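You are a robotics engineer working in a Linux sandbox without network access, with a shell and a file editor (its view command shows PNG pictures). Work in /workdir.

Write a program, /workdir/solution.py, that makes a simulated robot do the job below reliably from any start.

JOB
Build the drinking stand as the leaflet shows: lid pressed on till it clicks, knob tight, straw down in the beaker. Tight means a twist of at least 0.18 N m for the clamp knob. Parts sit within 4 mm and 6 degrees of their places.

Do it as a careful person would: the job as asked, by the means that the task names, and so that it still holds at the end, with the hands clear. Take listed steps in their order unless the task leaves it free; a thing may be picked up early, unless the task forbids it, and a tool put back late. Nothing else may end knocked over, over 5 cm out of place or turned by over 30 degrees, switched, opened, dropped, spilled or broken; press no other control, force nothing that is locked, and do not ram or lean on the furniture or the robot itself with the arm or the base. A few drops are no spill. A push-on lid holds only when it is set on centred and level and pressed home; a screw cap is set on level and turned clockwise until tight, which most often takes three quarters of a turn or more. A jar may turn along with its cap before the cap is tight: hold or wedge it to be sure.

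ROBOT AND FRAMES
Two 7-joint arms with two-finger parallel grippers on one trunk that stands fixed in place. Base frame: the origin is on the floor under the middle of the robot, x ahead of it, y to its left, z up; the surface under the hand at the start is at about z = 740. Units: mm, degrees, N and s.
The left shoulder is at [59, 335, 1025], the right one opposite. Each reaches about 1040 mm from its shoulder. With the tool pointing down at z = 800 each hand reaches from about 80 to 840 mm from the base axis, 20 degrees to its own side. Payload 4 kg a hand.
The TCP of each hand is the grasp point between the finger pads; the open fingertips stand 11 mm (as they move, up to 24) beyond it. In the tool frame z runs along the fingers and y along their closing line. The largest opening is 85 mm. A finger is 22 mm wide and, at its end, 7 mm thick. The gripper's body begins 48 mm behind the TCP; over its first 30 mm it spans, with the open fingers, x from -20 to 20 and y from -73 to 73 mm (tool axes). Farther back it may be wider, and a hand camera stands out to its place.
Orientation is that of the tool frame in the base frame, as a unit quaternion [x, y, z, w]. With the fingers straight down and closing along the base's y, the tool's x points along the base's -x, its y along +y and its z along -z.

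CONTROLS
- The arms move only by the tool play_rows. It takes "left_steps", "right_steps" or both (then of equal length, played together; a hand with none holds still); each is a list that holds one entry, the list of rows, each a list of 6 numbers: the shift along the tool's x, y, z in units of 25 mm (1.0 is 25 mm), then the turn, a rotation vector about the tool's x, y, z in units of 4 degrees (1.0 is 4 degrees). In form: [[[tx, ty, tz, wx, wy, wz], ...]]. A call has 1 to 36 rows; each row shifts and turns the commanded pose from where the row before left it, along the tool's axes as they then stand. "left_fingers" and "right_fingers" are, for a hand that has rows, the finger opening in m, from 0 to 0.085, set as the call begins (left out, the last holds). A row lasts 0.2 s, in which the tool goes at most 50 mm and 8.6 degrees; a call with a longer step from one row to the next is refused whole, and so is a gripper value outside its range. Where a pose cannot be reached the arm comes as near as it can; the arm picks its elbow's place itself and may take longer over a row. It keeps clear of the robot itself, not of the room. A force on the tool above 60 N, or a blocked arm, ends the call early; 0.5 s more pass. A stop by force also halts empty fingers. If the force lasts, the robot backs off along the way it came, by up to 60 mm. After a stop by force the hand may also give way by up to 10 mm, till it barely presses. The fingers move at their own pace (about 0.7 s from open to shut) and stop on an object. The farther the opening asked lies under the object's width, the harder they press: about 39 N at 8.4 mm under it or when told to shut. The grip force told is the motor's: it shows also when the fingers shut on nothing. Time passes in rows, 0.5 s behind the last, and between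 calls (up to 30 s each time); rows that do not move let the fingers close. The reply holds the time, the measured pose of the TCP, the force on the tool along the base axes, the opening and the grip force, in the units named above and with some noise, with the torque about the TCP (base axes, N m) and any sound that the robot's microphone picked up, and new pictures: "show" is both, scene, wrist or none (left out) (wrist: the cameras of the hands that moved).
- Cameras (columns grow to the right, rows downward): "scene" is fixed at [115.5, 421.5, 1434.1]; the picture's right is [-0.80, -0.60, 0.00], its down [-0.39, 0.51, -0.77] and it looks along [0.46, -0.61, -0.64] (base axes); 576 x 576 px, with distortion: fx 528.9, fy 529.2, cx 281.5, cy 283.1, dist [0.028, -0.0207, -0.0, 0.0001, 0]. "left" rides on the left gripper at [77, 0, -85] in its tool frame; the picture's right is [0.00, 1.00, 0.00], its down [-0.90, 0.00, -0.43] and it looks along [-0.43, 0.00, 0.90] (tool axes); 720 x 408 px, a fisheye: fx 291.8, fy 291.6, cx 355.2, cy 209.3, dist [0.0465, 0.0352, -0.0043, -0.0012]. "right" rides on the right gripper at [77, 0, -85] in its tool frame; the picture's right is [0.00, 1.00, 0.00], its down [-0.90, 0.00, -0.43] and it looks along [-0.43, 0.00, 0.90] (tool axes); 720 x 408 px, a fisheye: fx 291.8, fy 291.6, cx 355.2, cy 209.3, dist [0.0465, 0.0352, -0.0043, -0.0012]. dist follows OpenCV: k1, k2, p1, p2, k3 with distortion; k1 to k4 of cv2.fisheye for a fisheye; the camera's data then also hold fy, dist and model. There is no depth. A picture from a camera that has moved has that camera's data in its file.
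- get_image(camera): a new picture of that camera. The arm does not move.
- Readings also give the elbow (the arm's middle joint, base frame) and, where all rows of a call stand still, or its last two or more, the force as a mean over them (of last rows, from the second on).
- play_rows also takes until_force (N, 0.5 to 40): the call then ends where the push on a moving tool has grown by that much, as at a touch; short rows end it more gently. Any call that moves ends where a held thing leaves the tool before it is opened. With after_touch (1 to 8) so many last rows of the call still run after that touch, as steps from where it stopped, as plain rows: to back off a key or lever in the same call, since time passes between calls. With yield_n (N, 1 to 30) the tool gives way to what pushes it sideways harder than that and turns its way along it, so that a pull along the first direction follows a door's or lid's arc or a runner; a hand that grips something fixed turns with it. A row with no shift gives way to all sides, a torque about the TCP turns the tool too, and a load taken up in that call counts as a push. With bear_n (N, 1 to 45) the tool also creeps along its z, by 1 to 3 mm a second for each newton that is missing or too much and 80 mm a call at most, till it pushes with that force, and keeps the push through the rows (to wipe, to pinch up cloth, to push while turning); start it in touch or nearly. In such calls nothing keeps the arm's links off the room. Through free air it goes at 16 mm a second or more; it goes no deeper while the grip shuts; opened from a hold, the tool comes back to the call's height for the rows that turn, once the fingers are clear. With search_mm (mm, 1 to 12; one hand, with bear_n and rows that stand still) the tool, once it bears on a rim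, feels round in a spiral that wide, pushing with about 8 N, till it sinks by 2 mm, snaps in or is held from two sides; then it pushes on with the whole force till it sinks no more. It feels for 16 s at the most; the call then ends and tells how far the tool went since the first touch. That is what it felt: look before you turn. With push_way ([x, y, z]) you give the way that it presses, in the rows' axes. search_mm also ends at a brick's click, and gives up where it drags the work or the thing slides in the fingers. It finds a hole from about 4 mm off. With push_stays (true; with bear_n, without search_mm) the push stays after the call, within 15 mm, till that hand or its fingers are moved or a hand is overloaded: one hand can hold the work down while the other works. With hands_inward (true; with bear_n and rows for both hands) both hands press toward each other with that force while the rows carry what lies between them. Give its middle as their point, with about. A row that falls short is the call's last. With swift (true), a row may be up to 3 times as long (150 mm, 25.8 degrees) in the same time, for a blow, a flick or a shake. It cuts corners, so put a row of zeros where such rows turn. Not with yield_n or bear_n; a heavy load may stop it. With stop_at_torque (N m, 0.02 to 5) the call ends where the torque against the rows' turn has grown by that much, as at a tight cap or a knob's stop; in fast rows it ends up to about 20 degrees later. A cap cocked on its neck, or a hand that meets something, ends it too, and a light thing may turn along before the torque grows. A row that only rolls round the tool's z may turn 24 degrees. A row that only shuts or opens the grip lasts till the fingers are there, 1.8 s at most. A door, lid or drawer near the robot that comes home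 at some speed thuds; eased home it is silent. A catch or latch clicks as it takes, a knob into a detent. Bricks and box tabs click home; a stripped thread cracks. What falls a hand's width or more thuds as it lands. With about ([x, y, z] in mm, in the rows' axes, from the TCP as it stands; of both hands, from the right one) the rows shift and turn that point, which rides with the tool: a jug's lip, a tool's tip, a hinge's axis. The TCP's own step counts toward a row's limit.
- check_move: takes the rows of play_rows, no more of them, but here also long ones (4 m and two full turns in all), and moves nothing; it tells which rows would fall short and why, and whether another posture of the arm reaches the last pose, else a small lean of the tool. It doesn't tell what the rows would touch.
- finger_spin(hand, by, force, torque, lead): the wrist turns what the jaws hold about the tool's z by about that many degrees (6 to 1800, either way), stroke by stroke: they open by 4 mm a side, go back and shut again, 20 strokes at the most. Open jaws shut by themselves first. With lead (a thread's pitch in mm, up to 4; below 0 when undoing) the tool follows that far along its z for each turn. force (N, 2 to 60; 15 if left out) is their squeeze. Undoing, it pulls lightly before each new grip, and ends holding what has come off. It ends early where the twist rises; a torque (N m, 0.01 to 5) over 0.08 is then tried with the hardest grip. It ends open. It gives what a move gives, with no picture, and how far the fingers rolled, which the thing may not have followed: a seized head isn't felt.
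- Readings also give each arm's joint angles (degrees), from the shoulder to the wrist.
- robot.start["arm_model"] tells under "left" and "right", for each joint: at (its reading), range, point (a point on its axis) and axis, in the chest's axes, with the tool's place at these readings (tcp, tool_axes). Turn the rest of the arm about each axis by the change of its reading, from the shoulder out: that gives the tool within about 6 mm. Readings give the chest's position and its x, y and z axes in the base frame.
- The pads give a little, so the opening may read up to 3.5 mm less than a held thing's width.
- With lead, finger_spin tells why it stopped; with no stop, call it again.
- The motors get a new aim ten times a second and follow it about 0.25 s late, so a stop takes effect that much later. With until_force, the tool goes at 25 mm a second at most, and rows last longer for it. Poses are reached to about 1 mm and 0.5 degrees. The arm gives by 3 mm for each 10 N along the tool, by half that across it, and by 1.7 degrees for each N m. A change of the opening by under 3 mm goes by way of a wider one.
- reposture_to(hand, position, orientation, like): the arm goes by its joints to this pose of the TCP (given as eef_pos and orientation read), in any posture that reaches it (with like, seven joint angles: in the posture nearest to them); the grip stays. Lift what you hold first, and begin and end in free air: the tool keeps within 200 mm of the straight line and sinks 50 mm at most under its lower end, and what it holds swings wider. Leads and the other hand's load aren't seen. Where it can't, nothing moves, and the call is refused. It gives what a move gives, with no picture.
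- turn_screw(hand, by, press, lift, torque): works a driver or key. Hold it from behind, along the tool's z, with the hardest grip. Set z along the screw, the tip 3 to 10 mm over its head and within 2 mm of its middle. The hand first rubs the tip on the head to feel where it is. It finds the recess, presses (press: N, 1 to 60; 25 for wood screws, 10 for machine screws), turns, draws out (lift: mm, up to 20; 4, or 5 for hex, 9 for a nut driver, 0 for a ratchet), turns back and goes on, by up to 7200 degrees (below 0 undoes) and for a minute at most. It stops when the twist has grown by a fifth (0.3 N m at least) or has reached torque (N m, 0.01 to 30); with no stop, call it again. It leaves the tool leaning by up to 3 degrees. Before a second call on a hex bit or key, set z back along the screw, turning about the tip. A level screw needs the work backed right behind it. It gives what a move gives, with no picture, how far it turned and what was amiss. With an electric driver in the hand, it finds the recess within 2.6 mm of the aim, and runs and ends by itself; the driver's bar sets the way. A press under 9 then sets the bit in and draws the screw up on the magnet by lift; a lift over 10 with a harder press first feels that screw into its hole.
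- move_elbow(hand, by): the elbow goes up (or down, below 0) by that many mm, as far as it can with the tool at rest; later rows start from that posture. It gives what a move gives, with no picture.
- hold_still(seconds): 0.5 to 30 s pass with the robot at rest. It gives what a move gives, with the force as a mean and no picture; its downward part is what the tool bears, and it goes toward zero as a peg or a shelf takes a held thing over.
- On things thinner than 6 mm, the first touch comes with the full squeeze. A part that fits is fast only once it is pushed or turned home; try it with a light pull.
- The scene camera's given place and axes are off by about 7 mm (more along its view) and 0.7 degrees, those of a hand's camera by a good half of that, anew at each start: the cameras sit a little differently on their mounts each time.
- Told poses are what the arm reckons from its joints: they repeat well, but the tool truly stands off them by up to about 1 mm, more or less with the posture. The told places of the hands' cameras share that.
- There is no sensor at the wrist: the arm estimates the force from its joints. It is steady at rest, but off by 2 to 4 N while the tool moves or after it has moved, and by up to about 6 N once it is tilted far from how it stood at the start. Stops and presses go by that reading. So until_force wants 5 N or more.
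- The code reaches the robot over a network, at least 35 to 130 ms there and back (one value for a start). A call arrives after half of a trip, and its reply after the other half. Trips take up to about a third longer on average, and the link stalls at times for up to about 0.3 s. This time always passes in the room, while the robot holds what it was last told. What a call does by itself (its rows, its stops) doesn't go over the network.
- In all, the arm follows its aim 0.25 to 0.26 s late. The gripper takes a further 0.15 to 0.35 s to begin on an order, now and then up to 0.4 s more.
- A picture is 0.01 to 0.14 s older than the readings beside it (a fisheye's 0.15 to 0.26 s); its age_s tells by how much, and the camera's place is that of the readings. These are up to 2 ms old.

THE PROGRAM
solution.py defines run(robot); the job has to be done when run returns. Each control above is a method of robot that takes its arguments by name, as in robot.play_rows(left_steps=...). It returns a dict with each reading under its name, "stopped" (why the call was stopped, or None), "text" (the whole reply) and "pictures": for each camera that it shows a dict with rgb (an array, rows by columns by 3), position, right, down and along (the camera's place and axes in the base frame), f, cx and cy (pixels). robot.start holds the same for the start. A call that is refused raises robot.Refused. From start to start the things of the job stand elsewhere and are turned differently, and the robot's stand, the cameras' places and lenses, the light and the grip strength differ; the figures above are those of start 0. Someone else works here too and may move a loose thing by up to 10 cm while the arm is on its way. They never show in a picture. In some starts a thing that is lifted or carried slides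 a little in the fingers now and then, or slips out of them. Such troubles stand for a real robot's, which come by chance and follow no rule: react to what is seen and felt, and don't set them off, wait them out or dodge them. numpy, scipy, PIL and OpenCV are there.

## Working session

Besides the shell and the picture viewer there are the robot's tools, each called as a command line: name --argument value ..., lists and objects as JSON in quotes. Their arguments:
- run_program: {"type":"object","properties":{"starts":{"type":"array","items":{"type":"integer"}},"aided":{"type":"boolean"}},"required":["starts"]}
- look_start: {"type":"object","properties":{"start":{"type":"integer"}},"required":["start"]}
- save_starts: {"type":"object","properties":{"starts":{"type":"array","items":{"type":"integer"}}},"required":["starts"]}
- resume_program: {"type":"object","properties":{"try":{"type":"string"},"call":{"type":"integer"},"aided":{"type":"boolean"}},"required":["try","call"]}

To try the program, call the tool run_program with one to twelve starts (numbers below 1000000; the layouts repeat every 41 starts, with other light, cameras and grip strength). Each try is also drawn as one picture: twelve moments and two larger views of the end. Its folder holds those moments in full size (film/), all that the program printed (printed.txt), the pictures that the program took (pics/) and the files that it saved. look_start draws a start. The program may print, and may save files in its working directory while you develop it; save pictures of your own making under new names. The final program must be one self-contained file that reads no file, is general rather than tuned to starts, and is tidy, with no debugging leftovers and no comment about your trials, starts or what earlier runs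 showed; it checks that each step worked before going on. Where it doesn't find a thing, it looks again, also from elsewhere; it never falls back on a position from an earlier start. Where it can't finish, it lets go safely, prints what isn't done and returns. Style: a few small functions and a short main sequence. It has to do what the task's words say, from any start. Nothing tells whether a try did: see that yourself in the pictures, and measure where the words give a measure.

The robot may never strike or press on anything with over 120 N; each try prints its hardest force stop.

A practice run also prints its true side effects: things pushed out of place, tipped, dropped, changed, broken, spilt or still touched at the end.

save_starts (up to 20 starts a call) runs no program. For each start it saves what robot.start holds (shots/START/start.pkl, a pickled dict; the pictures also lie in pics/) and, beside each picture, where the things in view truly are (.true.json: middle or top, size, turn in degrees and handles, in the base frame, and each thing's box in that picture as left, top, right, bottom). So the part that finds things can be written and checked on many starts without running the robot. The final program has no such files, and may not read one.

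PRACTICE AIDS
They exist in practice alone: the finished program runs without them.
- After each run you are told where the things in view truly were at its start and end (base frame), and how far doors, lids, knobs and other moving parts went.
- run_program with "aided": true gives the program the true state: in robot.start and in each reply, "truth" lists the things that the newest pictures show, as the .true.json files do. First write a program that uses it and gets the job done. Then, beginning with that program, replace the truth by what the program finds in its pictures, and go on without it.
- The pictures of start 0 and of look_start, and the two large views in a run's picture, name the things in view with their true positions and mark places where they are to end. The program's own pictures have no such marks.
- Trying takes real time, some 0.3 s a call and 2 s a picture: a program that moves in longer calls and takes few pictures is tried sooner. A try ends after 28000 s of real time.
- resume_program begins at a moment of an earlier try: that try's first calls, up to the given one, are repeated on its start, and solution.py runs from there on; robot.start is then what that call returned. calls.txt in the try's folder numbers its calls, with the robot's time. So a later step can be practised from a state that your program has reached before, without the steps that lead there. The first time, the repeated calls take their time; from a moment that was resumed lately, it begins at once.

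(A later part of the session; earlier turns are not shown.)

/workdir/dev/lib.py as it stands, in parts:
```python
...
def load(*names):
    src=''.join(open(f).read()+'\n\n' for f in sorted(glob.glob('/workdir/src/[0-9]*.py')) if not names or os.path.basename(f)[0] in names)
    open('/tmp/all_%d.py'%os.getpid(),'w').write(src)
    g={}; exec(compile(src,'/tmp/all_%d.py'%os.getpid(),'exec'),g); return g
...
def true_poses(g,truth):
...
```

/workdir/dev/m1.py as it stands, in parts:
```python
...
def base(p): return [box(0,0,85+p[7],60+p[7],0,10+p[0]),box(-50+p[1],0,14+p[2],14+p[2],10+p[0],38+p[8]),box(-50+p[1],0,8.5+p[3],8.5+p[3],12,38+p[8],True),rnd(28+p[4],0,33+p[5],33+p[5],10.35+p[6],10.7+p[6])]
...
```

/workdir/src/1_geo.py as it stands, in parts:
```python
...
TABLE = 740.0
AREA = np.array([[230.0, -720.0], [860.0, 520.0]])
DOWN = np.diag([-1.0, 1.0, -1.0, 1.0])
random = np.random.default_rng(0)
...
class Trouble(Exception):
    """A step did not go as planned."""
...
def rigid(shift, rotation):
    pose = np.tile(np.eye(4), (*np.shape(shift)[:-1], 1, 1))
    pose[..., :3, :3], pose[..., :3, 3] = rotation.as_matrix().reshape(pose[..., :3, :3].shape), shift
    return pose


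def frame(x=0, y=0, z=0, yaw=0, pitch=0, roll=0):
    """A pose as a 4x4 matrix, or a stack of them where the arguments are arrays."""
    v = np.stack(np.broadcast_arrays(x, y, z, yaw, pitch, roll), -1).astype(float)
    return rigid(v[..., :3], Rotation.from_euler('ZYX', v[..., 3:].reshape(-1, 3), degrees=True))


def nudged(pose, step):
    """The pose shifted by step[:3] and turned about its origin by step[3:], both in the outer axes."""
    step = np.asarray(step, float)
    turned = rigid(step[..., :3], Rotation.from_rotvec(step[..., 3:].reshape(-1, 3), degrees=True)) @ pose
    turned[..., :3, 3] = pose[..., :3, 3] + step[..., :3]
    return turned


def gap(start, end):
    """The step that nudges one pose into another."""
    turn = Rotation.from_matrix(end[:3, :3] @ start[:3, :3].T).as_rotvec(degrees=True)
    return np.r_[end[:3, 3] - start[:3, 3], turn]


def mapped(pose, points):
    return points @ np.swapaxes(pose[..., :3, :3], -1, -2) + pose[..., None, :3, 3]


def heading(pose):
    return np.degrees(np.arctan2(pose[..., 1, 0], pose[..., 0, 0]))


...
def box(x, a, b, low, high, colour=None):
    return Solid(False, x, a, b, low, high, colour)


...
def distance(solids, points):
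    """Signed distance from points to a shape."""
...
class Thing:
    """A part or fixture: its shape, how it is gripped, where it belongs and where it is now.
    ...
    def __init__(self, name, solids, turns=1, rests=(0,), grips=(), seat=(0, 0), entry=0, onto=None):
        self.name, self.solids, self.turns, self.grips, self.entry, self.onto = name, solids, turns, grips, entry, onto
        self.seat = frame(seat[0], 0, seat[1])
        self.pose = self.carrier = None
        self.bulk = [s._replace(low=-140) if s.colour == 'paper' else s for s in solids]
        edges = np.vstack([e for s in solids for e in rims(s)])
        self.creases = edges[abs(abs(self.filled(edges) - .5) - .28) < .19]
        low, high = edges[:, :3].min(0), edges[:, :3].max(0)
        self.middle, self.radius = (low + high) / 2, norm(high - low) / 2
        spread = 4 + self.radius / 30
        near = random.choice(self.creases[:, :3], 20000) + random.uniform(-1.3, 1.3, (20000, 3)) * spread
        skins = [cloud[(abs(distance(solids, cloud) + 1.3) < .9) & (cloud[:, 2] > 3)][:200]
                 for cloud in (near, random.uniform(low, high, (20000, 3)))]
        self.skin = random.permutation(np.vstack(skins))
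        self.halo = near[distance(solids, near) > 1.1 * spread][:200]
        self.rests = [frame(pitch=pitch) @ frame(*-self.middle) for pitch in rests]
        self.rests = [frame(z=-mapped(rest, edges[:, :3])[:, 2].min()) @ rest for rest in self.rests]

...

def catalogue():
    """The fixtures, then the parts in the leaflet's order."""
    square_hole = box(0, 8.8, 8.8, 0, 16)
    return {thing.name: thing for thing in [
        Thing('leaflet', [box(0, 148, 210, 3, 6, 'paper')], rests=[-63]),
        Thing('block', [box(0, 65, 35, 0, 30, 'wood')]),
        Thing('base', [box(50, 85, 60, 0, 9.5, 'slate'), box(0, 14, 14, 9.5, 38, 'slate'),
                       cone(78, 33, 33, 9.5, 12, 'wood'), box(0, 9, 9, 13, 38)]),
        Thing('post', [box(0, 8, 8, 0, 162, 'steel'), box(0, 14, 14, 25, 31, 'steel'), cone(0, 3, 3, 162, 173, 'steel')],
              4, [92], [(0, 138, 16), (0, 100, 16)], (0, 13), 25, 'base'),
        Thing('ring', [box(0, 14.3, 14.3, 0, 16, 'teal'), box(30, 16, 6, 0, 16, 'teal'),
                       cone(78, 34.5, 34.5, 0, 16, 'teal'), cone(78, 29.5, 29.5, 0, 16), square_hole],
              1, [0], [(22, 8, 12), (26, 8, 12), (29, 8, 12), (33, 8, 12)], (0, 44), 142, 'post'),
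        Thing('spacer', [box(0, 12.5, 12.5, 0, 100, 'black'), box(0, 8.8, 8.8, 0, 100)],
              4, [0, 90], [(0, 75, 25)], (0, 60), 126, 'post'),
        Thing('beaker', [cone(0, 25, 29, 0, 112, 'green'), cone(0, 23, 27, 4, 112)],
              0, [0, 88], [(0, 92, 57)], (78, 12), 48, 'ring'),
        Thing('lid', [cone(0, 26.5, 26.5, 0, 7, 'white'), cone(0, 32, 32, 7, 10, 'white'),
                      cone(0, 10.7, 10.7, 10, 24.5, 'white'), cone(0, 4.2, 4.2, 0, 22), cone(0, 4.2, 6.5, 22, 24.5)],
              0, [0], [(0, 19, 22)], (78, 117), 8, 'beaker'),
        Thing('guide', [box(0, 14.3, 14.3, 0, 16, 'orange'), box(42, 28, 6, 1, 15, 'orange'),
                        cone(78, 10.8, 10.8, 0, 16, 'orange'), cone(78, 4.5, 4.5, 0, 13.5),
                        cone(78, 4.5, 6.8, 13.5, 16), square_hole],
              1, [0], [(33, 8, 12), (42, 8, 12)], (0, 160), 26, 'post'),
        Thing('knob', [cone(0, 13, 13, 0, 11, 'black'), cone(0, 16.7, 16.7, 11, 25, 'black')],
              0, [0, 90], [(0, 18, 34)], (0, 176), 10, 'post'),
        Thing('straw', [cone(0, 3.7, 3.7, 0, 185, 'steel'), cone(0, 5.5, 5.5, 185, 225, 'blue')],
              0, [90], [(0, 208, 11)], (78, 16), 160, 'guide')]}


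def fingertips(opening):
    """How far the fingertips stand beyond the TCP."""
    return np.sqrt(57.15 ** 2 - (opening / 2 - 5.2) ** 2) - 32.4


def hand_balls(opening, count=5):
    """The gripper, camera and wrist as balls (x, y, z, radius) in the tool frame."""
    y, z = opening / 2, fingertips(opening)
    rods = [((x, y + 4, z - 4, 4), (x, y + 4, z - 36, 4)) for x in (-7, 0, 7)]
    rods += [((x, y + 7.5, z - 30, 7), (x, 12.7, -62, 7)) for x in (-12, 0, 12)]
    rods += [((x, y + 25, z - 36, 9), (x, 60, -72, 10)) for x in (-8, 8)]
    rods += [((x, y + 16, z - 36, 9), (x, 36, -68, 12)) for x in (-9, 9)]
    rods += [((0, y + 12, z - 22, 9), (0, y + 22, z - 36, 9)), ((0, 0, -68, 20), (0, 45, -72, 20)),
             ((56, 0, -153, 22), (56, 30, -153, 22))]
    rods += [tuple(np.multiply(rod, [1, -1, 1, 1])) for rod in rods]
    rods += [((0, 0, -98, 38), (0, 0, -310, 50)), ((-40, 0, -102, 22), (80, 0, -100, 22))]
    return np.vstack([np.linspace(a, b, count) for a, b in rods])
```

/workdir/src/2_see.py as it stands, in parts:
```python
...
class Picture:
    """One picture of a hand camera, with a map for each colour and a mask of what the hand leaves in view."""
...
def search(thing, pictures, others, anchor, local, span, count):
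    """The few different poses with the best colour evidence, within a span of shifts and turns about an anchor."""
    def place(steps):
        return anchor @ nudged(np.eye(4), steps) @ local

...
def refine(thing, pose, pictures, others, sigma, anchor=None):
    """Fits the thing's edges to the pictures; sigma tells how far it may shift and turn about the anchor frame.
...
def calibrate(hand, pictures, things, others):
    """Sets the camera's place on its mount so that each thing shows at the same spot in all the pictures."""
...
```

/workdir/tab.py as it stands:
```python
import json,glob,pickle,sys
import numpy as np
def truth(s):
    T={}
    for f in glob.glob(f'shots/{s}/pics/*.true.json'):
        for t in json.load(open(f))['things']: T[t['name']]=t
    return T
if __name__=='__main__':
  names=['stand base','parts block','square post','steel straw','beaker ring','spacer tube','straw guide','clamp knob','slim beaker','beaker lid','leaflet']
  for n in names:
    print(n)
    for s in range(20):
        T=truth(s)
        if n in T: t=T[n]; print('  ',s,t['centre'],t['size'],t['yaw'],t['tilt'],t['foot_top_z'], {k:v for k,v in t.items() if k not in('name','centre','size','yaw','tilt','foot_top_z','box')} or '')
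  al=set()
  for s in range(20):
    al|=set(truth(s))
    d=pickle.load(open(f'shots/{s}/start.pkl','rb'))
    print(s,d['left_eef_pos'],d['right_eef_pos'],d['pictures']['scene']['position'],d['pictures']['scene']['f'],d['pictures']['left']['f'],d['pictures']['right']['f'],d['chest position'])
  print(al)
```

```bash
cd /workdir && python3 - <<'E'
s=open('src/1_geo.py').read()
s=s.replace("random.uniform(-1.3, 1.3, (20000, 3)) * spread","random.uniform(-1.3, 1.3, (20000, 3)) * np.minimum(spread, high - low)")
s=s.replace("Thing('block', [box(0, 65, 35, 0, 30, 'wood')]),","Thing('block', [box(0, 65, 35, 0, 30, 'wood')], 2),")
s=s.replace("def hand_balls(opening, count=5):","def hand_balls(opening, count=7):")
s=s.replace('''

def catalogue():''','''
    def turned_like(self, pose, like):
        """Of the poses in which the thing looks the same, the one nearest to another pose."""
        between = inv(pose) @ like
        turn = np.degrees(np.arctan2(between[1, 0] - between[0, 1], between[0, 0] + between[1, 1]))
        return pose @ frame(yaw=np.round(turn * self.turns / 360) * 360 / self.turns if self.turns else turn)

    def apart(self, pose, other):
        """How far the thing's surface moves at most between two poses."""
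        return norm(mapped(self.turned_like(pose, other), self.skin) - mapped(other, self.skin), axis=1).max()


def catalogue():''')
open('src/1_geo.py','w').write(s)
E
cat > src/3_move.py <<'E'
# ---------------------------------------------------------------- moving

def clearance(poses, balls, things):
    """For each tool pose: the least gap between the balls and the things, up to 40 mm."""
    centres = mapped(poses, balls[:, :3])
    radii = np.broadcast_to(balls[:, 3], centres.shape[:-1])
    gaps = np.full(radii.shape, 40.0)
    for thing in things:
        local = mapped(inv(thing.pose), centres)
        near = norm(local - thing.middle, axis=-1) < thing.radius + radii + 40
        gaps[near] = np.minimum(gaps[near], distance(thing.bulk, local[near]) - radii[near])
    return gaps.min(-1)


def headroom(poses, balls):
    return (mapped(poses, balls[:, :3])[..., 2] - balls[:, 3]).min(-1) - TABLE


def tool_poses(places):
    """Tool poses from rows of x, y, z, yaw, pitch, roll; with no turn the fingers point down."""
    return frame(*np.moveaxis(np.asarray(places), -1, 0)) @ DOWN


def between(places, step, turn):
    """Places along the lines through the given ones, at most a step and a turn apart."""
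    counts = [int(max(norm((b - a)[:3]) / step, norm((b - a)[3:]) / turn)) + 1 for a, b in zip(places, places[1:])]
    return np.vstack([np.linspace(a, b, count + 1)[1:] for a, b, count in zip(places, places[1:], counts)])


class Hand:
    """One arm with its gripper and camera. held is the thing in it and hold that thing's pose in the tool frame."""

    def __init__(self, robot, side):
        self.robot, self.side, self.sign = robot, side, 1 if side == 'left' else -1
        self.shoulder = np.add(robot.start['chest position'], [60, 333 * self.sign, 0])
        self.park = tool_poses([350, 470 * self.sign, 1100, 0, 0, 0])
        self.mount, self.table_colour, self.held, self.hold = np.eye(4), None, None, None
        self.read(robot.start)

    def read(self, reply):
        self.pose = rigid(reply[f'{self.side}_eef_pos'], Rotation.from_quat(reply[f'{self.side}_orientation']))
        self.opening, self.force = reply[f'{self.side}_opening'], np.array(reply[f'{self.side}_wrist_force'])
        self.text, self.stopped = reply.get('text', ''), reply.get('stopped')
        if self.held and self.opening < self.held.grips[0][2] - 6:
            lost, self.held.pose, self.held = self.held, None, None
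            raise Trouble(f'the {lost.name} slipped out')

    def call(self, control, **arguments):
        try:
            return getattr(self.robot, control)(**arguments)
        except self.robot.Refused as refusal:
            raise Trouble(f'{control} was refused: {refusal}')

    def look(self):
        self.read(self.call('hold_still', seconds=.6))
        return Picture(self.call('get_image', camera=self.side)['pictures'][self.side], self)

    def twist(self, poses):
        """The wrist's place, and the yaw counted from the middle of the wrist's range."""
        wrist = poses[..., :3, 3] - 309.5 * poses[..., :3, 2] - self.shoulder
        middle = np.degrees(np.arctan2(wrist[..., 1], wrist[..., 0])) + 152 * self.sign
        return wrist, middle, (heading(poses @ DOWN) - middle + 180) % 360 - 180

    def place_of(self, pose):
        _, middle, twist = self.twist(pose)
        return np.r_[pose[:3, 3], middle + twist, Rotation.from_matrix((pose @ DOWN)[:3, :3]).as_euler('ZYX', True)[1:]]

    def reach(self, poses):
        """Roughly how many mm each pose lies within the arm's reach, on its own side of the other arm."""
        wrist, _, twist = self.twist(poses)
        length = np.clip(norm(wrist, axis=-1), 110, 735)
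        bend = np.degrees(np.arccos(np.clip((wrist * poses[..., :3, 2]).sum(-1) / length, -1, 1))
                          - .8 * np.arccos((length ** 2 - 78225) / (628.8 * length)))
        return np.min([724 - length, length - 280, 4 * (108 - bend), 3 * (162 - abs(twist)), wrist[..., 0] - 110,
                       poses[..., 1, 3] * self.sign + 300], 0)

    def rows(self, poses):
        return [(gap(np.eye(4), inv(a) @ b) / [25, 25, 25, 4, 4, 4]).tolist() for a, b in zip([self.pose, *poses], poses)]

    def can_pass(self, places):
        rows = self.rows(tool_poses(between([self.place_of(self.pose), *places], 200, 40)))
        try:
            return 'fall short' not in self.call('check_move', **{f'{self.side}_steps': [rows]})['text']
        except Trouble:
            return True

    def play(self, poses, opening=None, **options):
        """Goes through the poses; with until_force it returns whether it touched."""
        rows = self.rows(poses)
        if opening is not None:
            options[f'{self.side}_fingers'] = opening / 1000
        for first in range(0, len(rows), 36):
            self.read(self.call('play_rows', **{f'{self.side}_steps': [rows[first:first + 36]]}, **options))
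            if 'out of reach' in self.text or self.stopped and 'until_force' not in options:
                raise Trouble(f'the {self.side} arm stopped short: {self.stopped or "out of reach"}')
            if self.stopped:
                return True
        return False

    def shift(self, pose, step=12, **options):
        """A straight move."""
        steps = between([np.zeros(6), gap(self.pose, pose)], step, 4)
        return self.play(nudged(self.pose, steps), **options)

    def grip(self, opening):
        self.play([self.pose] * 4, opening)

    def balls(self, opening):
        balls = hand_balls(opening)
        if self.held:
            points = mapped(self.hold, np.vstack([self.held.skin[:80], self.held.creases[::8, :3]]))
            balls = np.vstack([balls, np.c_[points, np.full(len(points), 2)]])
        return balls

    def routes(self, goal):
        """Ways to the goal, each as a few places, the short ones first."""
        ends = np.array([self.place_of(self.pose), self.place_of(goal)])
        ends = np.array([ends[0], ends.mean(0), ends[1]])
        inward = (self.shoulder - ends[:, :3]) * [1, 1, 0] / 600
        ways = [ends[1:]]
        for wild in np.linspace(0, 1, 150):
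            rise = np.maximum(random.uniform(760, 1150) - ends[:, 2], random.uniform(0, 60, 3))[:, None]
            vias = ends + random.normal(size=(3, 6)) * [[25], [70], [25]] * [1, 1, .3, .3, .2, 0] * wild
            vias[:, :3] += rise * ([0, 0, 1] + inward * wild * random.uniform(0, .8))
            ways.append([*vias, ends[2]])
        return sorted(([ends[0], *way] for way in ways), key=lambda way: len(between(way, 15, 3.5)))

    def travel(self, goal, things, opening=None):
        """Goes to the goal by a short way that keeps clear of the things."""
        balls, options = self.balls(max(self.opening, opening or 0)), []
        for way in self.routes(goal):
            poses = tool_poses(np.vstack([way[0], between(way, 15, 3.5)]))
            if options and len(poses) > min(cost for cost, _ in options):
                break
            ramp = np.minimum(np.arange(len(poses)), np.arange(len(poses))[::-1])
            reach = self.reach(poses)
            if reach.min() < min(0, reach[0] - 5, reach[-1] - 5):
                continue
            gaps = np.minimum(clearance(poses, balls, things), headroom(poses, balls))
            if (gaps > np.minimum(12, min(gaps[0], gaps[-1]) - 3 + 2 * ramp)).all():
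                options.append((len(poses) + np.maximum(35 - gaps, 0).sum() / 6, way))
        for _, way in sorted(options, key=lambda option: option[0])[:4]:
            if self.can_pass(way[1:]):
                return self.play(tool_poses(between(way, 30, 7)), opening)
        raise Trouble(f'no free way for the {self.side} arm')

    def go_home(self):
        """From free air to the parking place, in the posture with the elbow out."""
        self.read(self.call('reposture_to', hand=self.side, position=self.park[:3, 3].tolist(),
                            orientation=Rotation.from_matrix(self.park[:3, :3]).as_quat().tolist(),
                            like=[-88, 33, -106, 95, 32, 95, 161]))
E
cat > src/4_bench.py <<'E'
# ---------------------------------------------------------------- knowing where things are

FOUND = .85
FLAT, TIPPED = [6, 6, .15, .1, .1, 6], [6, 6, 2, 4, 4, 6]
HOLES = {'post': frame(-30, 0, 5), 'straw': frame(35, 0, 4)}
HIGH_VIEWS = [(480, 380, 1070, 0), (470, 130, 1070, 90), (620, 280, 1060, 180)]


class Bench:
    """The hands and what is known of the things. A thing whose pose is None has to be looked for."""

    def __init__(self, robot):
        self.hands, self.things = [Hand(robot, 'left'), Hand(robot, 'right')], catalogue()
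        self.base, self.block = self.things['base'], self.things['block']

    def others(self, *skip):
        return [thing for thing in self.things.values() if thing.pose is not None and thing not in skip]

    def travel(self, hand, goal, opening=None):
        for other in self.hands:
            if other is not hand and norm(gap(other.pose, other.park)) > 10:
                other.travel(other.park, self.others())
        hand.travel(goal, self.others(hand.held), opening)

    def note(self, thing, pose):
        """Notes a thing's new pose, and with it those of the things on it."""
        if thing.pose is not None:
            pose = thing.turned_like(pose, thing.pose)
        for rider in self.others():
            if rider.carrier is thing:
                rider.pose = pose @ inv(thing.pose) @ rider.pose
        thing.pose = pose

    def on_table(self, thing, pictures, centre, span, rests):
        """The best fit of the thing resting on the table within a span of x, y and yaw."""
        others, fits = self.others(thing), []
        count = int(np.clip(span[0] * span[1] * span[2] / 1500, 1500, 24000))
        for rest in rests:
            upright = rest[2, 2] > .9
            for pose in search(thing, pictures, others, centre, rest, [*span[:2], 0, 0, 0, span[2]], count):
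                fits += [refine(thing, pose @ frame(yaw=turn), pictures, others, FLAT if upright else TIPPED)
                         for turn in ((0, 30, 60) if thing.turns == 4 and upright else (0,))]
        return max(fits, key=lambda fit: fit.score + .08 * (fit.pose[2, 2] > .9))

    def standing(self, thing, pose, pictures):
        """The fit of a thing that stands in or on another, about where the pose says."""
        others = self.others(thing)
        if thing.name != 'straw':
            return refine(thing, pose, pictures, others, [2, 2, .3, .2, .2, 1.5])
        leaning = search(thing, pictures, [], pose, np.eye(4), [1.5, 1.5, 0, 3, 3, 0], 1500)[0]
        return refine(thing, leaning, pictures, others, [1.5, 1.5, .3, 1, 1, 1], pose)

    def find(self, thing, pictures):
        """Looks for a thing in the block, on the stand and all over the table."""
        homes = [(self.base, self.base.pose @ thing.seat)] if thing.onto and self.may_follow(thing) else []
        if thing.name in HOLES and self.block.pose is not None:
            homes += [(self.block, self.block.pose @ frame(yaw=turn) @ HOLES[thing.name]) for turn in (0, 180)]
        options = [(carrier, self.standing(thing, pose, pictures)) for carrier, pose in homes]
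        if thing.name == 'leaflet':
            options.append((None, self.on_table(thing, pictures, frame(850, 0, TABLE), [200, 400, 30], thing.rests)))
        elif not any(fit.score > thing_bar(thing) for _, fit in options):
            span = [*(AREA[1] - AREA[0]) / 2, 180]
            options.append((None, self.on_table(thing, pictures, frame(*AREA.mean(0), TABLE), span, thing.rests)))
        carrier, fit = max(options, key=lambda option: option[1].score)
        if fit.score > thing_bar(thing):
            thing.carrier = carrier
            self.note(thing, fit.pose)
        return fit.score > thing_bar(thing)

    def may_follow(self, thing):
        """Whether all the parts before this one are on the stand."""
        parts = [part for part in self.things.values() if part.onto]
        return self.base.pose is not None and all(part.carrier is self.base for part in parts[:parts.index(thing)])

    def tour(self, hand, views):
        pictures = []
        for x, y, z, yaw in views:
            self.travel(hand, tool_poses([x, y * hand.sign, z, yaw * hand.sign, 0, 0]), 85)
            pictures.append(hand.look())
        return pictures

    def low_views(self, hand, thing):
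        """Pictures of a thing from near by, from three sides."""
        pictures, balls = [], hand_balls(85)
        for yaw in (190, 105, 20):
            poses = frame(*mapped(thing.pose, thing.middle)[0, :2], np.arange(830, 1080, 30), yaw * hand.sign) @ DOWN
            poses = poses[(clearance(poses, balls, self.others()) > 35) & (hand.reach(poses) > 0)]
            if len(poses):
                self.travel(hand, poses[0], 85)
                pictures.append(hand.look())
        return pictures

    def first_survey(self):
        """Finds the things and, with their help, how the cameras sit."""
        tours = {hand: self.tour(hand, HIGH_VIEWS) for hand in self.hands}
        marks = [self.things[name] for name in ('block', 'base', 'ring', 'beaker', 'lid', 'guide')]
        for mark in marks:
            span = [*(AREA[1] - AREA[0]) / 2, 180]
            mark.pose = self.on_table(mark, sum(tours.values(), []), frame(*AREA.mean(0), TABLE), span, mark.rests[:1]).pose
        for hand in self.hands:
            calibrate(hand, tours[hand], marks, marks)
        self.find_all(sum(tours.values(), []))
        for hand in self.hands[::-1]:
            known = [mark for mark in marks if mark.pose is not None]
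            nearest = min(known[1:], key=lambda mark: norm(mark.pose[:2, 3] - [450, 200 * hand.sign]))
            calibrate(hand, tours[hand] + self.low_views(hand, nearest), known, self.others())

    def find_all(self, pictures):
        for thing in self.things.values():
            if thing.carrier is not self.base and not self.find(thing, pictures) and thing is not self.base:
                thing.pose = None

    def survey(self, needed):
        """Looks over the table, each time from other places, until the needed things are found."""
        for _ in range(3):
            if all(thing.pose is not None for thing in needed):
                return
            views = HIGH_VIEWS + random.uniform([-50, -60, -10, -5], [20, 90, 10, 25], (3, 4))
            self.find_all([picture for hand in self.hands for picture in self.tour(hand, views)])
        if any(thing.pose is None for thing in needed):
            raise Trouble('not found: ' + ', '.join(thing.name for thing in needed if thing.pose is None))

    def track(self, thing, picture, needed):
        """Measures a loose thing anew, looking around where it is not at its place."""
        upright = thing.pose[2, 2] > .9
        fit = refine(thing, thing.pose, [picture], self.others(thing), FLAT if upright else TIPPED)
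        if not needed and (fit.seen < 100 or fit.score > FOUND):
            return
        centre = frame(*mapped(thing.pose, thing.middle)[0, :2], TABLE)
        for span in ([15, 15, 15], [130, 130, 180]):
            other = self.on_table(thing, [picture], centre, span, [inv(centre) @ thing.pose])
            fit = other if other.score > fit.score + .04 else fit
            if fit.score > thing_bar(thing) + .15:
                break
        if fit.score > thing_bar(thing) + (0 if needed else .3):
            self.note(thing, fit.pose)
        elif needed:
            raise Lost(thing)

    def inspect(self, hand, picture):
        """Measures how the held thing sits in the fingers, where it may have slid."""
        thing, pose = hand.held, hand.pose @ hand.hold
        pads = hand.pose @ frame(z=fingertips(hand.opening) - 8)
        fit = refine(thing, pose, [picture], [], [2, 2, .15, .3, .3, 1.5], frame(*pads[:3, 3]))
        starts = [pose] + search(thing, [picture], [], pads, inv(pads) @ pose, [12, 0, 16, 0, 15, 0], 3000)
        slid = max((refine(thing, start, [picture], [], [3, .5, 3, .3, 4, .5], pads) for start in starts),
                   key=lambda option: option.score)
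        thing.pose = (slid if slid.score > fit.score + .06 else fit).pose
        hand.hold = inv(hand.pose) @ thing.pose

    def observe(self, hand, *needed):
        """Takes a picture and brings up to date the held thing, the needed ones and any that were moved."""
        picture = hand.look()
        if hand.held:
            self.inspect(hand, picture)
        for thing in self.others(hand.held, self.things['leaflet']):
            if thing.carrier is None:
                self.track(thing, picture, thing in needed)
            elif thing in needed:
                fit = self.standing(thing, thing.pose, [picture])
                if fit.support > .35:
                    self.note(thing, fit.pose)
        return picture


class Lost(Trouble):
    def __init__(self, thing):
        super().__init__(f'the {thing.name} is not where it was')
        self.thing = thing


def thing_bar(thing):
    return FOUND - .3 * (thing.solids[0].colour == 'steel') - .1 * (thing.name == 'leaflet')
E
cat > /tmp/a.py <<'E'
import sys; sys.path.insert(0,'dev')
from lib import *
g=load('1','2','3','4'); globals().update(g)
for s in map(int,sys.argv[1:]):
    t=time.time(); H,P,TP=survey(g,s); B=Bench.__new__(Bench); C=B.things=catalogue(); B.base,B.block=C['base'],C['block']; B.hands=list(H.values())
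    B.tour=lambda hand,v:[p for p in P if p.hand is hand]; B.low_views=lambda h,t:[]
    for k,h in H.items(): h.sign=1 if k=='left' else -1; h.side=k
    log={}
    for fn in ('standing','on_table'):
        def w(th,*a,f=getattr(B,fn)):
            r=f(th,*a); log.setdefault(th.name,[]).append(f'{r.score:.2f}' + (f'/{r.support:.2f}' if th.name in HOLES else '')); return r
        setattr(B,fn,w)
    B.first_survey(); o=f'{s} '
    for n,th in C.items():
        if th.pose is None: o+=f' {n} MISSING{log[n]}'; continue
        e=norm(mapped(th.pose,th.middle)-mapped(TP[n],th.middle)) if n in TP else np.nan
        m=360/(th.turns or 1); y=th.turns and (heading(th.pose)-heading(TP.get(n,th.pose))+m/2)%m-m/2
        o+=f' {n[:3]} {" ".join(log[n]) if n in HOLES else log[n][-1]} e{e:.0f}'+f' YAW{y:.0f}'*int(abs(y)>2.5)
    print(o,round(time.time()-t))
E
python3 /tmp/a.py 0 1 2 3 4 > /tmp/o1 2>&1 & python3 /tmp/a.py 5 6 7 8 9 > /tmp/o2 2>&1; wait; cat /tmp/o1 /tmp/o2
```

```text
0  lea 1.27 e16 blo 1.25 e1 bas 1.24 e1 pos 0.28/0.22 0.50/0.23 1.26/0.78 e0 rin 1.47 e0 spa 1.32 e0 bea 1.17 e1 lid 1.35 e1 gui 1.33 e1 kno 1.45 e1 str 0.64/0.30 1.35/0.74 e1 20
1  lea 1.30 e17 blo 1.11 e1 bas 0.99 e1 pos 0.33/0.26 0.49/0.30 1.08/0.63 e2 rin 1.23 e2 spa 1.12 e1 bea 1.09 e1 lid 1.31 e1 gui 1.11 e3 kno 1.29 e3 str 0.47/0.28 1.23/0.70 e1 19
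2  lea 1.22 e9 blo 1.06 e1 bas 1.11 e2 pos 0.25/0.21 0.41/0.24 1.02/0.58 e2 rin 1.30 e1 spa 1.05 e3 YAW-9 bea 1.16 e1 lid 1.28 e2 gui 1.20 e4 kno 1.25 e5 str 0.20/0.14 1.17/0.66 e2 18
3  lea 0.96 e15 blo 1.21 e1 bas 1.16 e0 pos 0.26/0.21 1.22/0.71 0.46/0.22 e1 rin 1.35 e1 spa 1.20 e2 bea 1.18 e1 lid 1.26 e1 gui 1.36 e1 kno 1.19 e3 str 1.27/0.69 0.49/0.28 e1 19
4  lea 1.04 enan blo 1.38 e1 bas 1.14 e1 pos 0.28/0.20 1.25/0.77 0.38/0.21 e1 rin 1.38 e1 spa 1.23 e1 bea 1.10 e1 lid 1.38 e0 gui 1.45 e0 kno 1.34 e1 str 1.23/0.73 0.76/0.46 e1 18
5  lea 1.21 e10 blo 1.28 e1 bas 1.18 e1 pos 0.30/0.24 0.34/0.19 1.05/0.66 e1 rin 1.46 e2 spa 1.34 e1 YAW-3 bea 1.20 e1 lid 1.40 e1 gui 1.30 e1 kno 1.35 e2 str 0.54/0.25 1.07/0.64 e1 19
6  lea 1.46 e13 blo 1.25 e2 bas 1.15 e2 pos 0.31/0.23 1.21/0.78 0.47/0.23 e2 rin 1.31 e1 spa 1.25 e2 bea 1.18 e2 lid 1.20 e1 gui 1.37 e2 kno 1.31 e1 str 1.21/0.67 0.17/0.19 e1 18
7  lea 1.34 enan blo 1.27 e1 bas 1.17 e1 pos 0.28/0.24 0.33/0.17 1.23/0.79 e1 rin 1.48 e2 spa 1.36 e2 bea 1.18 e2 lid 1.22 e2 gui 1.36 e2 kno 1.41 e1 str 0.43/0.43 1.44/0.82 e1 18
8  lea 1.14 e10 blo 1.19 e3 bas 1.20 e2 pos 0.25/0.23 0.39/0.23 1.03/0.62 e4 rin 1.47 e2 spa 1.32 e1 bea 1.20 e1 lid 1.33 e0 gui 1.36 e3 kno 1.32 e1 str 0.82/0.44 1.03/0.53 e3 18
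9  lea 1.40 e8 blo 1.29 e1 bas 1.15 e0 pos 0.31/0.26 0.42/0.28 1.26/0.78 e1 rin 1.44 e1 spa 1.14 e1 bea 1.24 e1 lid 1.37 e1 gui 1.40 e1 knob MISSING['0.83'] str 0.54/0.37 1.17/0.68 e2 18
```

```bash
cd /workdir && python3 - <<'E'
s=open('src/4_bench.py').read()
s=s[:s.index("\n\nclass Lost")]
s=s.replace("thing_bar(thing)","FOUND")
s=s.replace("""        elif needed:
            raise Lost(thing)
""","""        elif needed:
            thing.doubted = True
            raise Trouble(f'the {thing.name} is not where it was')
""")
s=s.replace('''"""The hands and what is known of the things. A thing whose pose is None has to be looked for."""''','''"""The hands and what is known of the things."""''')
s=s.replace("""        if fit.score > FOUND:
            thing.carrier = carrier
            self.note(thing, fit.pose)
        return fit.score > FOUND
""","""        thing.doubted = fit.score < FOUND
        if not thing.doubted:
            thing.carrier = carrier
            self.note(thing, fit.pose)
""")
s=s.replace("""            if thing.carrier is not self.base and not self.find(thing, pictures) and thing is not self.base:
                thing.pose = None
""","""            if thing.carrier is not self.base or thing.doubted:
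                self.find(thing, pictures)
""")
a=s.index("    def survey("); b=s.index("    def track(")
s=s[:a]+'''    def survey(self, *needed):
        """Looks over the table, each time from other places, until the needed things are found."""
        for _ in range(3):
            if any(thing.doubted for thing in needed):
                views = HIGH_VIEWS + random.uniform([-40, -60, -10, -5], [60, 120, 0, 25], (3, 4))
                self.find_all([picture for hand in self.hands for picture in self.tour(hand, views)])
        return not any(thing.doubted for thing in needed)

'''+s[b:]
s=s.replace("""            self.travel(hand, tool_poses([x, y * hand.sign, z, yaw * hand.sign, 0, 0]), 85)
            pictures.append(hand.look())
""","""            pose = tool_poses([x, y * hand.sign, z, yaw * hand.sign, 0, 0])
            if hand.reach(pose) > 0:
                self.travel(hand, pose, 85)
                pictures.append(hand.look())
""")
s=s.replace("known = [mark for mark in marks if mark.pose is not None]","known = [mark for mark in marks if not mark.doubted]")
s=s.replace("nearest = min(known[1:], key","nearest = min(marks[1:], key")
s=s.replace("""        if thing.name in HOLES and self.block.pose is not None:""","""        if thing.name in HOLES:""")
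s=s.replace("return self.base.pose is not None and all(part","return all(part")
open('src/4_bench.py','w').write(s)
s=open('src/1_geo.py').read()
s=s.replace("        self.pose = self.carrier = None\n","        self.pose, self.carrier, self.doubted = None, None, True\n")
open('src/1_geo.py','w').write(s)
s=open('src/3_move.py').read()
s=s.replace("""            lost, self.held.pose, self.held = self.held, None, None
""","""            lost, self.held = self.held, None
            lost.pose, lost.doubted = None, True
""")
open('src/3_move.py','w').write(s)
E
cat > src/5_plan.py <<'E'
# ---------------------------------------------------------------- choosing grasps

BACK = frame(z=-65)
HOVER = 12

# goal is the thing's pose on the thing that it is set onto, or in the base frame where that is None.
Move = namedtuple('Move', 'cost hand grasp onto goal entry')


def wide(thing):
    return min(thing.grips[0][2] + 22, 85)


def grasps(thing):
    """Tool poses in the thing's frame, by kind and by turn about a symmetric thing, and a cost for each kind."""
    width = thing.grips[0][2]
    sides, turns = ([0, 180], [0]) if thing.turns == 1 else ([0], np.arange(0, 360, 360 / (thing.turns or 12)))
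    kinds = product(range(len(thing.grips)), sides, range(-90, 91, 10), (0, 3, 6, 10, 15))
    index, side, pitch, depth = np.array(list(kinds)).T
    x, z, _ = np.array(thing.grips)[index].T
    poses = frame(x, 0, z, side, pitch) @ DOWN @ frame(z=depth - fingertips(width))
    balls = np.vstack([hand_balls(width + 6), hand_balls(wide(thing))])
    gaps = np.min([(distance(thing.solids, mapped(poses @ frame(z=-back), balls[:, :3])) - balls[:, 3]).min(-1)
                   for back in (0, 15)], 0)
    costs = 1.5 * (15 - depth) + index + .25 * abs(pitch - 5)
    return frame(yaw=turns) @ poses[gaps > 1.8, None], costs[gaps > 1.8]


def stay_costs(hand, thing, tools, rise, others):
    """What it costs to reach these tool poses with open fingers, and to rise from them with the thing."""
    stations = [tools, tools @ frame(z=BACK[2, 3] / 2), tools @ BACK, frame(z=rise / 2) @ tools, frame(z=rise) @ tools]
    reach = np.min([hand.reach(station) for station in stations], 0)
    able = (reach > 4) & (abs(tools[..., 2, 1]) < .15) & (tools[..., 2, 2] < -.55)
    shut, opened = hand_balls(thing.grips[0][2]), hand_balls(wide(thing))
    able[able] = headroom(tools[able], shut) > 2.2
    gaps = np.min([clearance(station[able], opened, others) for station in stations], 0)
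    costs = np.full(able.shape, np.inf)
    costs[able] = np.where(gaps > 2, np.maximum(15 - gaps, 0) ** 2 / 6 + np.maximum(40 - reach[able], 0) / 3, np.inf)
    return costs + abs(hand.twist(tools)[2]) / 60


def moves(bench, thing, start, onto, goal, entry, choices):
    """The ways to bring a thing with one grasp from a pose to a goal, the best first."""
    (poses, costs), others, result = choices, bench.others(thing), []
    end = goal if onto is None else onto.pose @ goal
    if onto is not None and thing.name == 'knob':
        costs = np.where(poses[:, 0, 2, 2] < -.999, costs, np.inf)
    for hand in bench.hands:
        put = stay_costs(hand, thing, end @ poses, entry + HOVER, others)
        kinds = np.flatnonzero(np.isfinite(put.min(1) + costs))
        take = stay_costs(hand, thing, start @ poses[kinds], 50, others)
        for kind, row in zip(kinds, take):
            first, last = poses[kind, row.argmin()], poses[kind, put[kind].argmin()]
            result.append(Move(costs[kind] + row.min() + put[kind].min(), hand, first, onto, goal @ last @ inv(first), entry))
    return sorted((move for move in result if move.cost < np.inf), key=lambda move: move.cost)


def relays(bench, thing, seat, choices):
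    """Moves to free spots on the table from where the thing can then be brought to its seat."""
    result, near = [], bench.base.pose[0, 3]
    for _ in range(200):
        spot = frame(*random.uniform([near - 150, -350], [near + 30, 250]), TABLE, random.uniform(0, 360)) @ thing.rests[0]
        if clearance(spot, np.c_[thing.skin, 0 * thing.skin[:, 0]], bench.others(thing)) > 35:
            first = moves(bench, thing, thing.pose, None, spot, 10, choices)
            second = first and moves(bench, thing, spot, *seat, choices)
            if second:
                result.append(first[0]._replace(cost=first[0].cost + second[0].cost))
        if len(result) == 10:
            break
    return sorted(result, key=lambda move: move.cost)


def plan(bench, thing, daring):
    """The best move that the arm can make; with daring, one that may be further down the list."""
    onto = bench.things[thing.onto]
    seat = onto, inv(onto.seat) @ thing.seat, thing.entry
    poses, costs = grasps(thing)
    choices = poses, costs + random.uniform(0, daring, len(costs))
    for direct in (True, False):
        for move in (moves(bench, thing, thing.pose, *seat, choices) if direct else relays(bench, thing, seat, choices))[:12]:
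            take, put = thing.pose @ move.grasp, (move.goal if move.onto is None else move.onto.pose @ move.goal) @ move.grasp
            way = [take @ BACK, take, frame(z=50) @ take, frame(z=move.entry + HOVER) @ put, put, put @ BACK]
            if move.cost < 70 + 2 * daring or not direct:
                if move.hand.can_pass([move.hand.place_of(pose) for pose in way]):
                    return move
    raise Trouble(f'no way to bring the {thing.name} to the stand')
E
cat > /tmp/p.py <<'E'
import sys; sys.path.insert(0,'dev'); sys.path.insert(0,'.')
from lib import *
from tab import truth
g=load('1','2','3','4','5'); globals().update(g)
class Rb:
    Refused=KeyError
    def __init__(s,st): s.start=st
    def check_move(s,**k): return dict(text='')
for s in map(int,sys.argv[1:]):
    t=time.time(); B=Bench(Rb(pickle.load(open(f'shots/{s}/start.pkl','rb')))); TP=true_poses(g,truth(s).values()); C=B.things
    for n,T in TP.items(): C[n].pose=T
    o=f'{s}'
    for n,th in C.items():
        if not th.onto: continue
        if th.pose is not None:
          for k in range(3):
            try: m=plan(B,th,0)
            except Trouble as e: o+=f' {n} FAIL'; break
            G=m.grasp; pitch=Rotation.from_matrix((G@DOWN)[:3,:3]).as_euler('ZYX',True); tip=(G@frame(z=fingertips(th.grips[0][2])))[:3,3]
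            o+=f' {n[:3]}{"" if m.onto else "*"} {m.hand.side[0].upper()}{m.cost:.0f} p{pitch[1]:.0f} z{tip[2]:.0f}'+(f' x{tip[0]:.0f} y{pitch[0]:.0f}' if n=='ring' else '')
            if m.onto: break
            th.pose=m.goal
        th.pose=B.base.pose@th.seat
    print(o,round(time.time()-t),'dx',int(min(T[0,3] for n,T in TP.items() if n in('lid','beaker','knob','spacer'))-TP['base'][0,3]))
E
python3 /tmp/p.py 0 1 2 3 4 5 6 7 8 9 > /tmp/o1 2>&1 & python3 /tmp/p.py 10 11 12 13 14 15 16 17 18 19 > /tmp/o2 2>&1; wait; cat /tmp/o1 /tmp/o2
```

```text
0 pos R4 p10 z123 rin R34 p-30 z8 x26 y180 spa R16 p10 z65 bea R9 p10 z82 lid R24 p10 z16 gui R25 p10 z5 kno R2 p0 z3 str R2 p10 z193 2 dx -149
1 pos L4 p10 z123 rin R70 p-20 z5 x28 y180 spa L14 p40 z64 bea L9 p0 z82 lid R22 p0 z16 gui L22 p0 z5 kno L2 p0 z3 str R2 p10 z193 3 dx -169
2 pos R4 p10 z123 rin R36 p-30 z8 x26 y180 spa L13 p40 z64 bea L10 p10 z82 lid R22 p0 z16 gui L20 p10 z5 kno R2 p0 z3 str R2 p10 z193 3 dx -158
3 pos R4 p10 z123 rin R49 p-30 z8 x26 y180 spa R13 p40 z64 bea R9 p0 z82 lid R24 p10 z16 gui L22 p10 z5 kno R2 p0 z3 str R2 p10 z193 3 dx -179
4 pos R4 p0 z123 rin R37 p-30 z8 x26 y180 spa L13 p40 z64 bea R9 p40 z81 lid R22 p0 z16 gui R21 p0 z5 kno R2 p0 z3 str R2 p10 z193 2 dx -204
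5 pos R4 p0 z123 rin* R57 p0 z5 x29 y180 rin R35 p-30 z8 x26 y180 spa L14 p40 z64 bea L9 p0 z82 lid L23 p0 z16 gui R23 p0 z5 kno R2 p0 z3 str R2 p10 z193 4 dx -141
6 pos R4 p10 z123 rin* L58 p0 z5 x29 y0 rin R35 p-30 z8 x26 y180 spa L13 p40 z64 bea L9 p10 z82 lid L25 p10 z16 gui L21 p10 z5 kno R2 p0 z3 str R2 p10 z193 4 dx -164
7 pos R4 p10 z123 rin* L57 p0 z5 x29 y0 rin R35 p-30 z8 x26 y180 spa R13 p40 z64 bea R9 p40 z81 lid L33 p30 z19 gui R22 p0 z5 kno R6 p0 z3 str R4 p20 z194 3 dx -161
8 pos R8 p0 z123 rin R45 p-20 z8 x29 y180 spa L13 p40 z64 bea L9 p10 z82 lid L23 p0 z16 gui R20 p0 z5 kno R2 p0 z3 str R2 p10 z193 3 dx -173
9 pos R4 p10 z123 rin R52 p-20 z8 x29 y180 spa R36 p10 z65 bea R9 p10 z82 lid R24 p10 z16 gui R21 p0 z5 kno R6 p0 z3 str R4 p20 z194 2 dx -155
10 pos R4 p0 z123 rin R62 p-20 z8 x29 y180 spa L13 p40 z64 bea R9 p0 z82 lid L22 p0 z16 gui L21 p10 z5 kno R2 p0 z3 str R1 p10 z193 3 dx -63
11 pos R4 p10 z123 rin* R58 p0 z5 x29 y0 rin R35 p-30 z8 x26 y180 spa L13 p40 z64 bea R9 p0 z82 lid L22 p0 z16 gui R22 p0 z5 kno R2 p0 z3 str R2 p10 z193 5 dx -155
12 pos R13 p40 z127 rin* R57 p10 z5 x30 y180 rin R35 p-30 z8 x26 y180 spa L13 p40 z64 bea L9 p0 z82 lid R22 p0 z16 gui R20 p10 z5 kno* R4 p0 z3 kno L2 p0 z3 str R4 p20 z194 14 dx -211
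13 pos R15 p50 z90 rin* L57 p10 z5 x30 y180 rin R36 p-30 z8 x26 y180 spa L13 p40 z64 bea R9 p0 z82 lid R24 p10 z16 gui R22 p0 z5 kno R3 p0 z3 str R2 p10 z193 4 dx -181
14 pos R3 p10 z123 rin R36 p-30 z8 x26 y180 spa L13 p40 z64 bea L9 p10 z82 lid L24 p10 z16 gui R21 p0 z5 kno R5 p0 z3 str R2 p10 z193 2 dx -198
15 pos L3 p10 z123 rin R37 p-30 z8 x26 y180 spa L13 p40 z64 bea L9 p10 z82 lid L22 p0 z16 gui L22 p0 z5 kno R7 p0 z3 str R2 p10 z193 3 dx -47
16 pos R10 p0 z123 rin R36 p-30 z8 x26 y180 spa L13 p40 z64 bea R9 p40 z81 lid R31 p20 z19 gui R21 p0 z5 kno R2 p0 z3 str R1 p10 z193 2 dx -34
17 pos R3 p0 z123 rin R36 p-30 z8 x26 y180 spa L13 p40 z64 bea R9 p0 z82 lid R22 p0 z16 gui R23 p-10 z5 kno R2 p0 z3 str R2 p10 z193 3 dx -167
18 pos L3 p10 z123 rin R47 p-20 z8 x29 y180 spa L13 p40 z64 bea L9 p10 z82 lid L22 p0 z16 gui R21 p0 z5 kno R2 p0 z3 str R1 p10 z193 3 dx -165
19 pos R4 p10 z123 rin R49 p-20 z8 x29 y180 spa L13 p40 z64 bea R9 p0 z82 lid L24 p10 z16 gui R22 p0 z5 kno R2 p0 z3 str R2 p10 z193 2 dx -182
```

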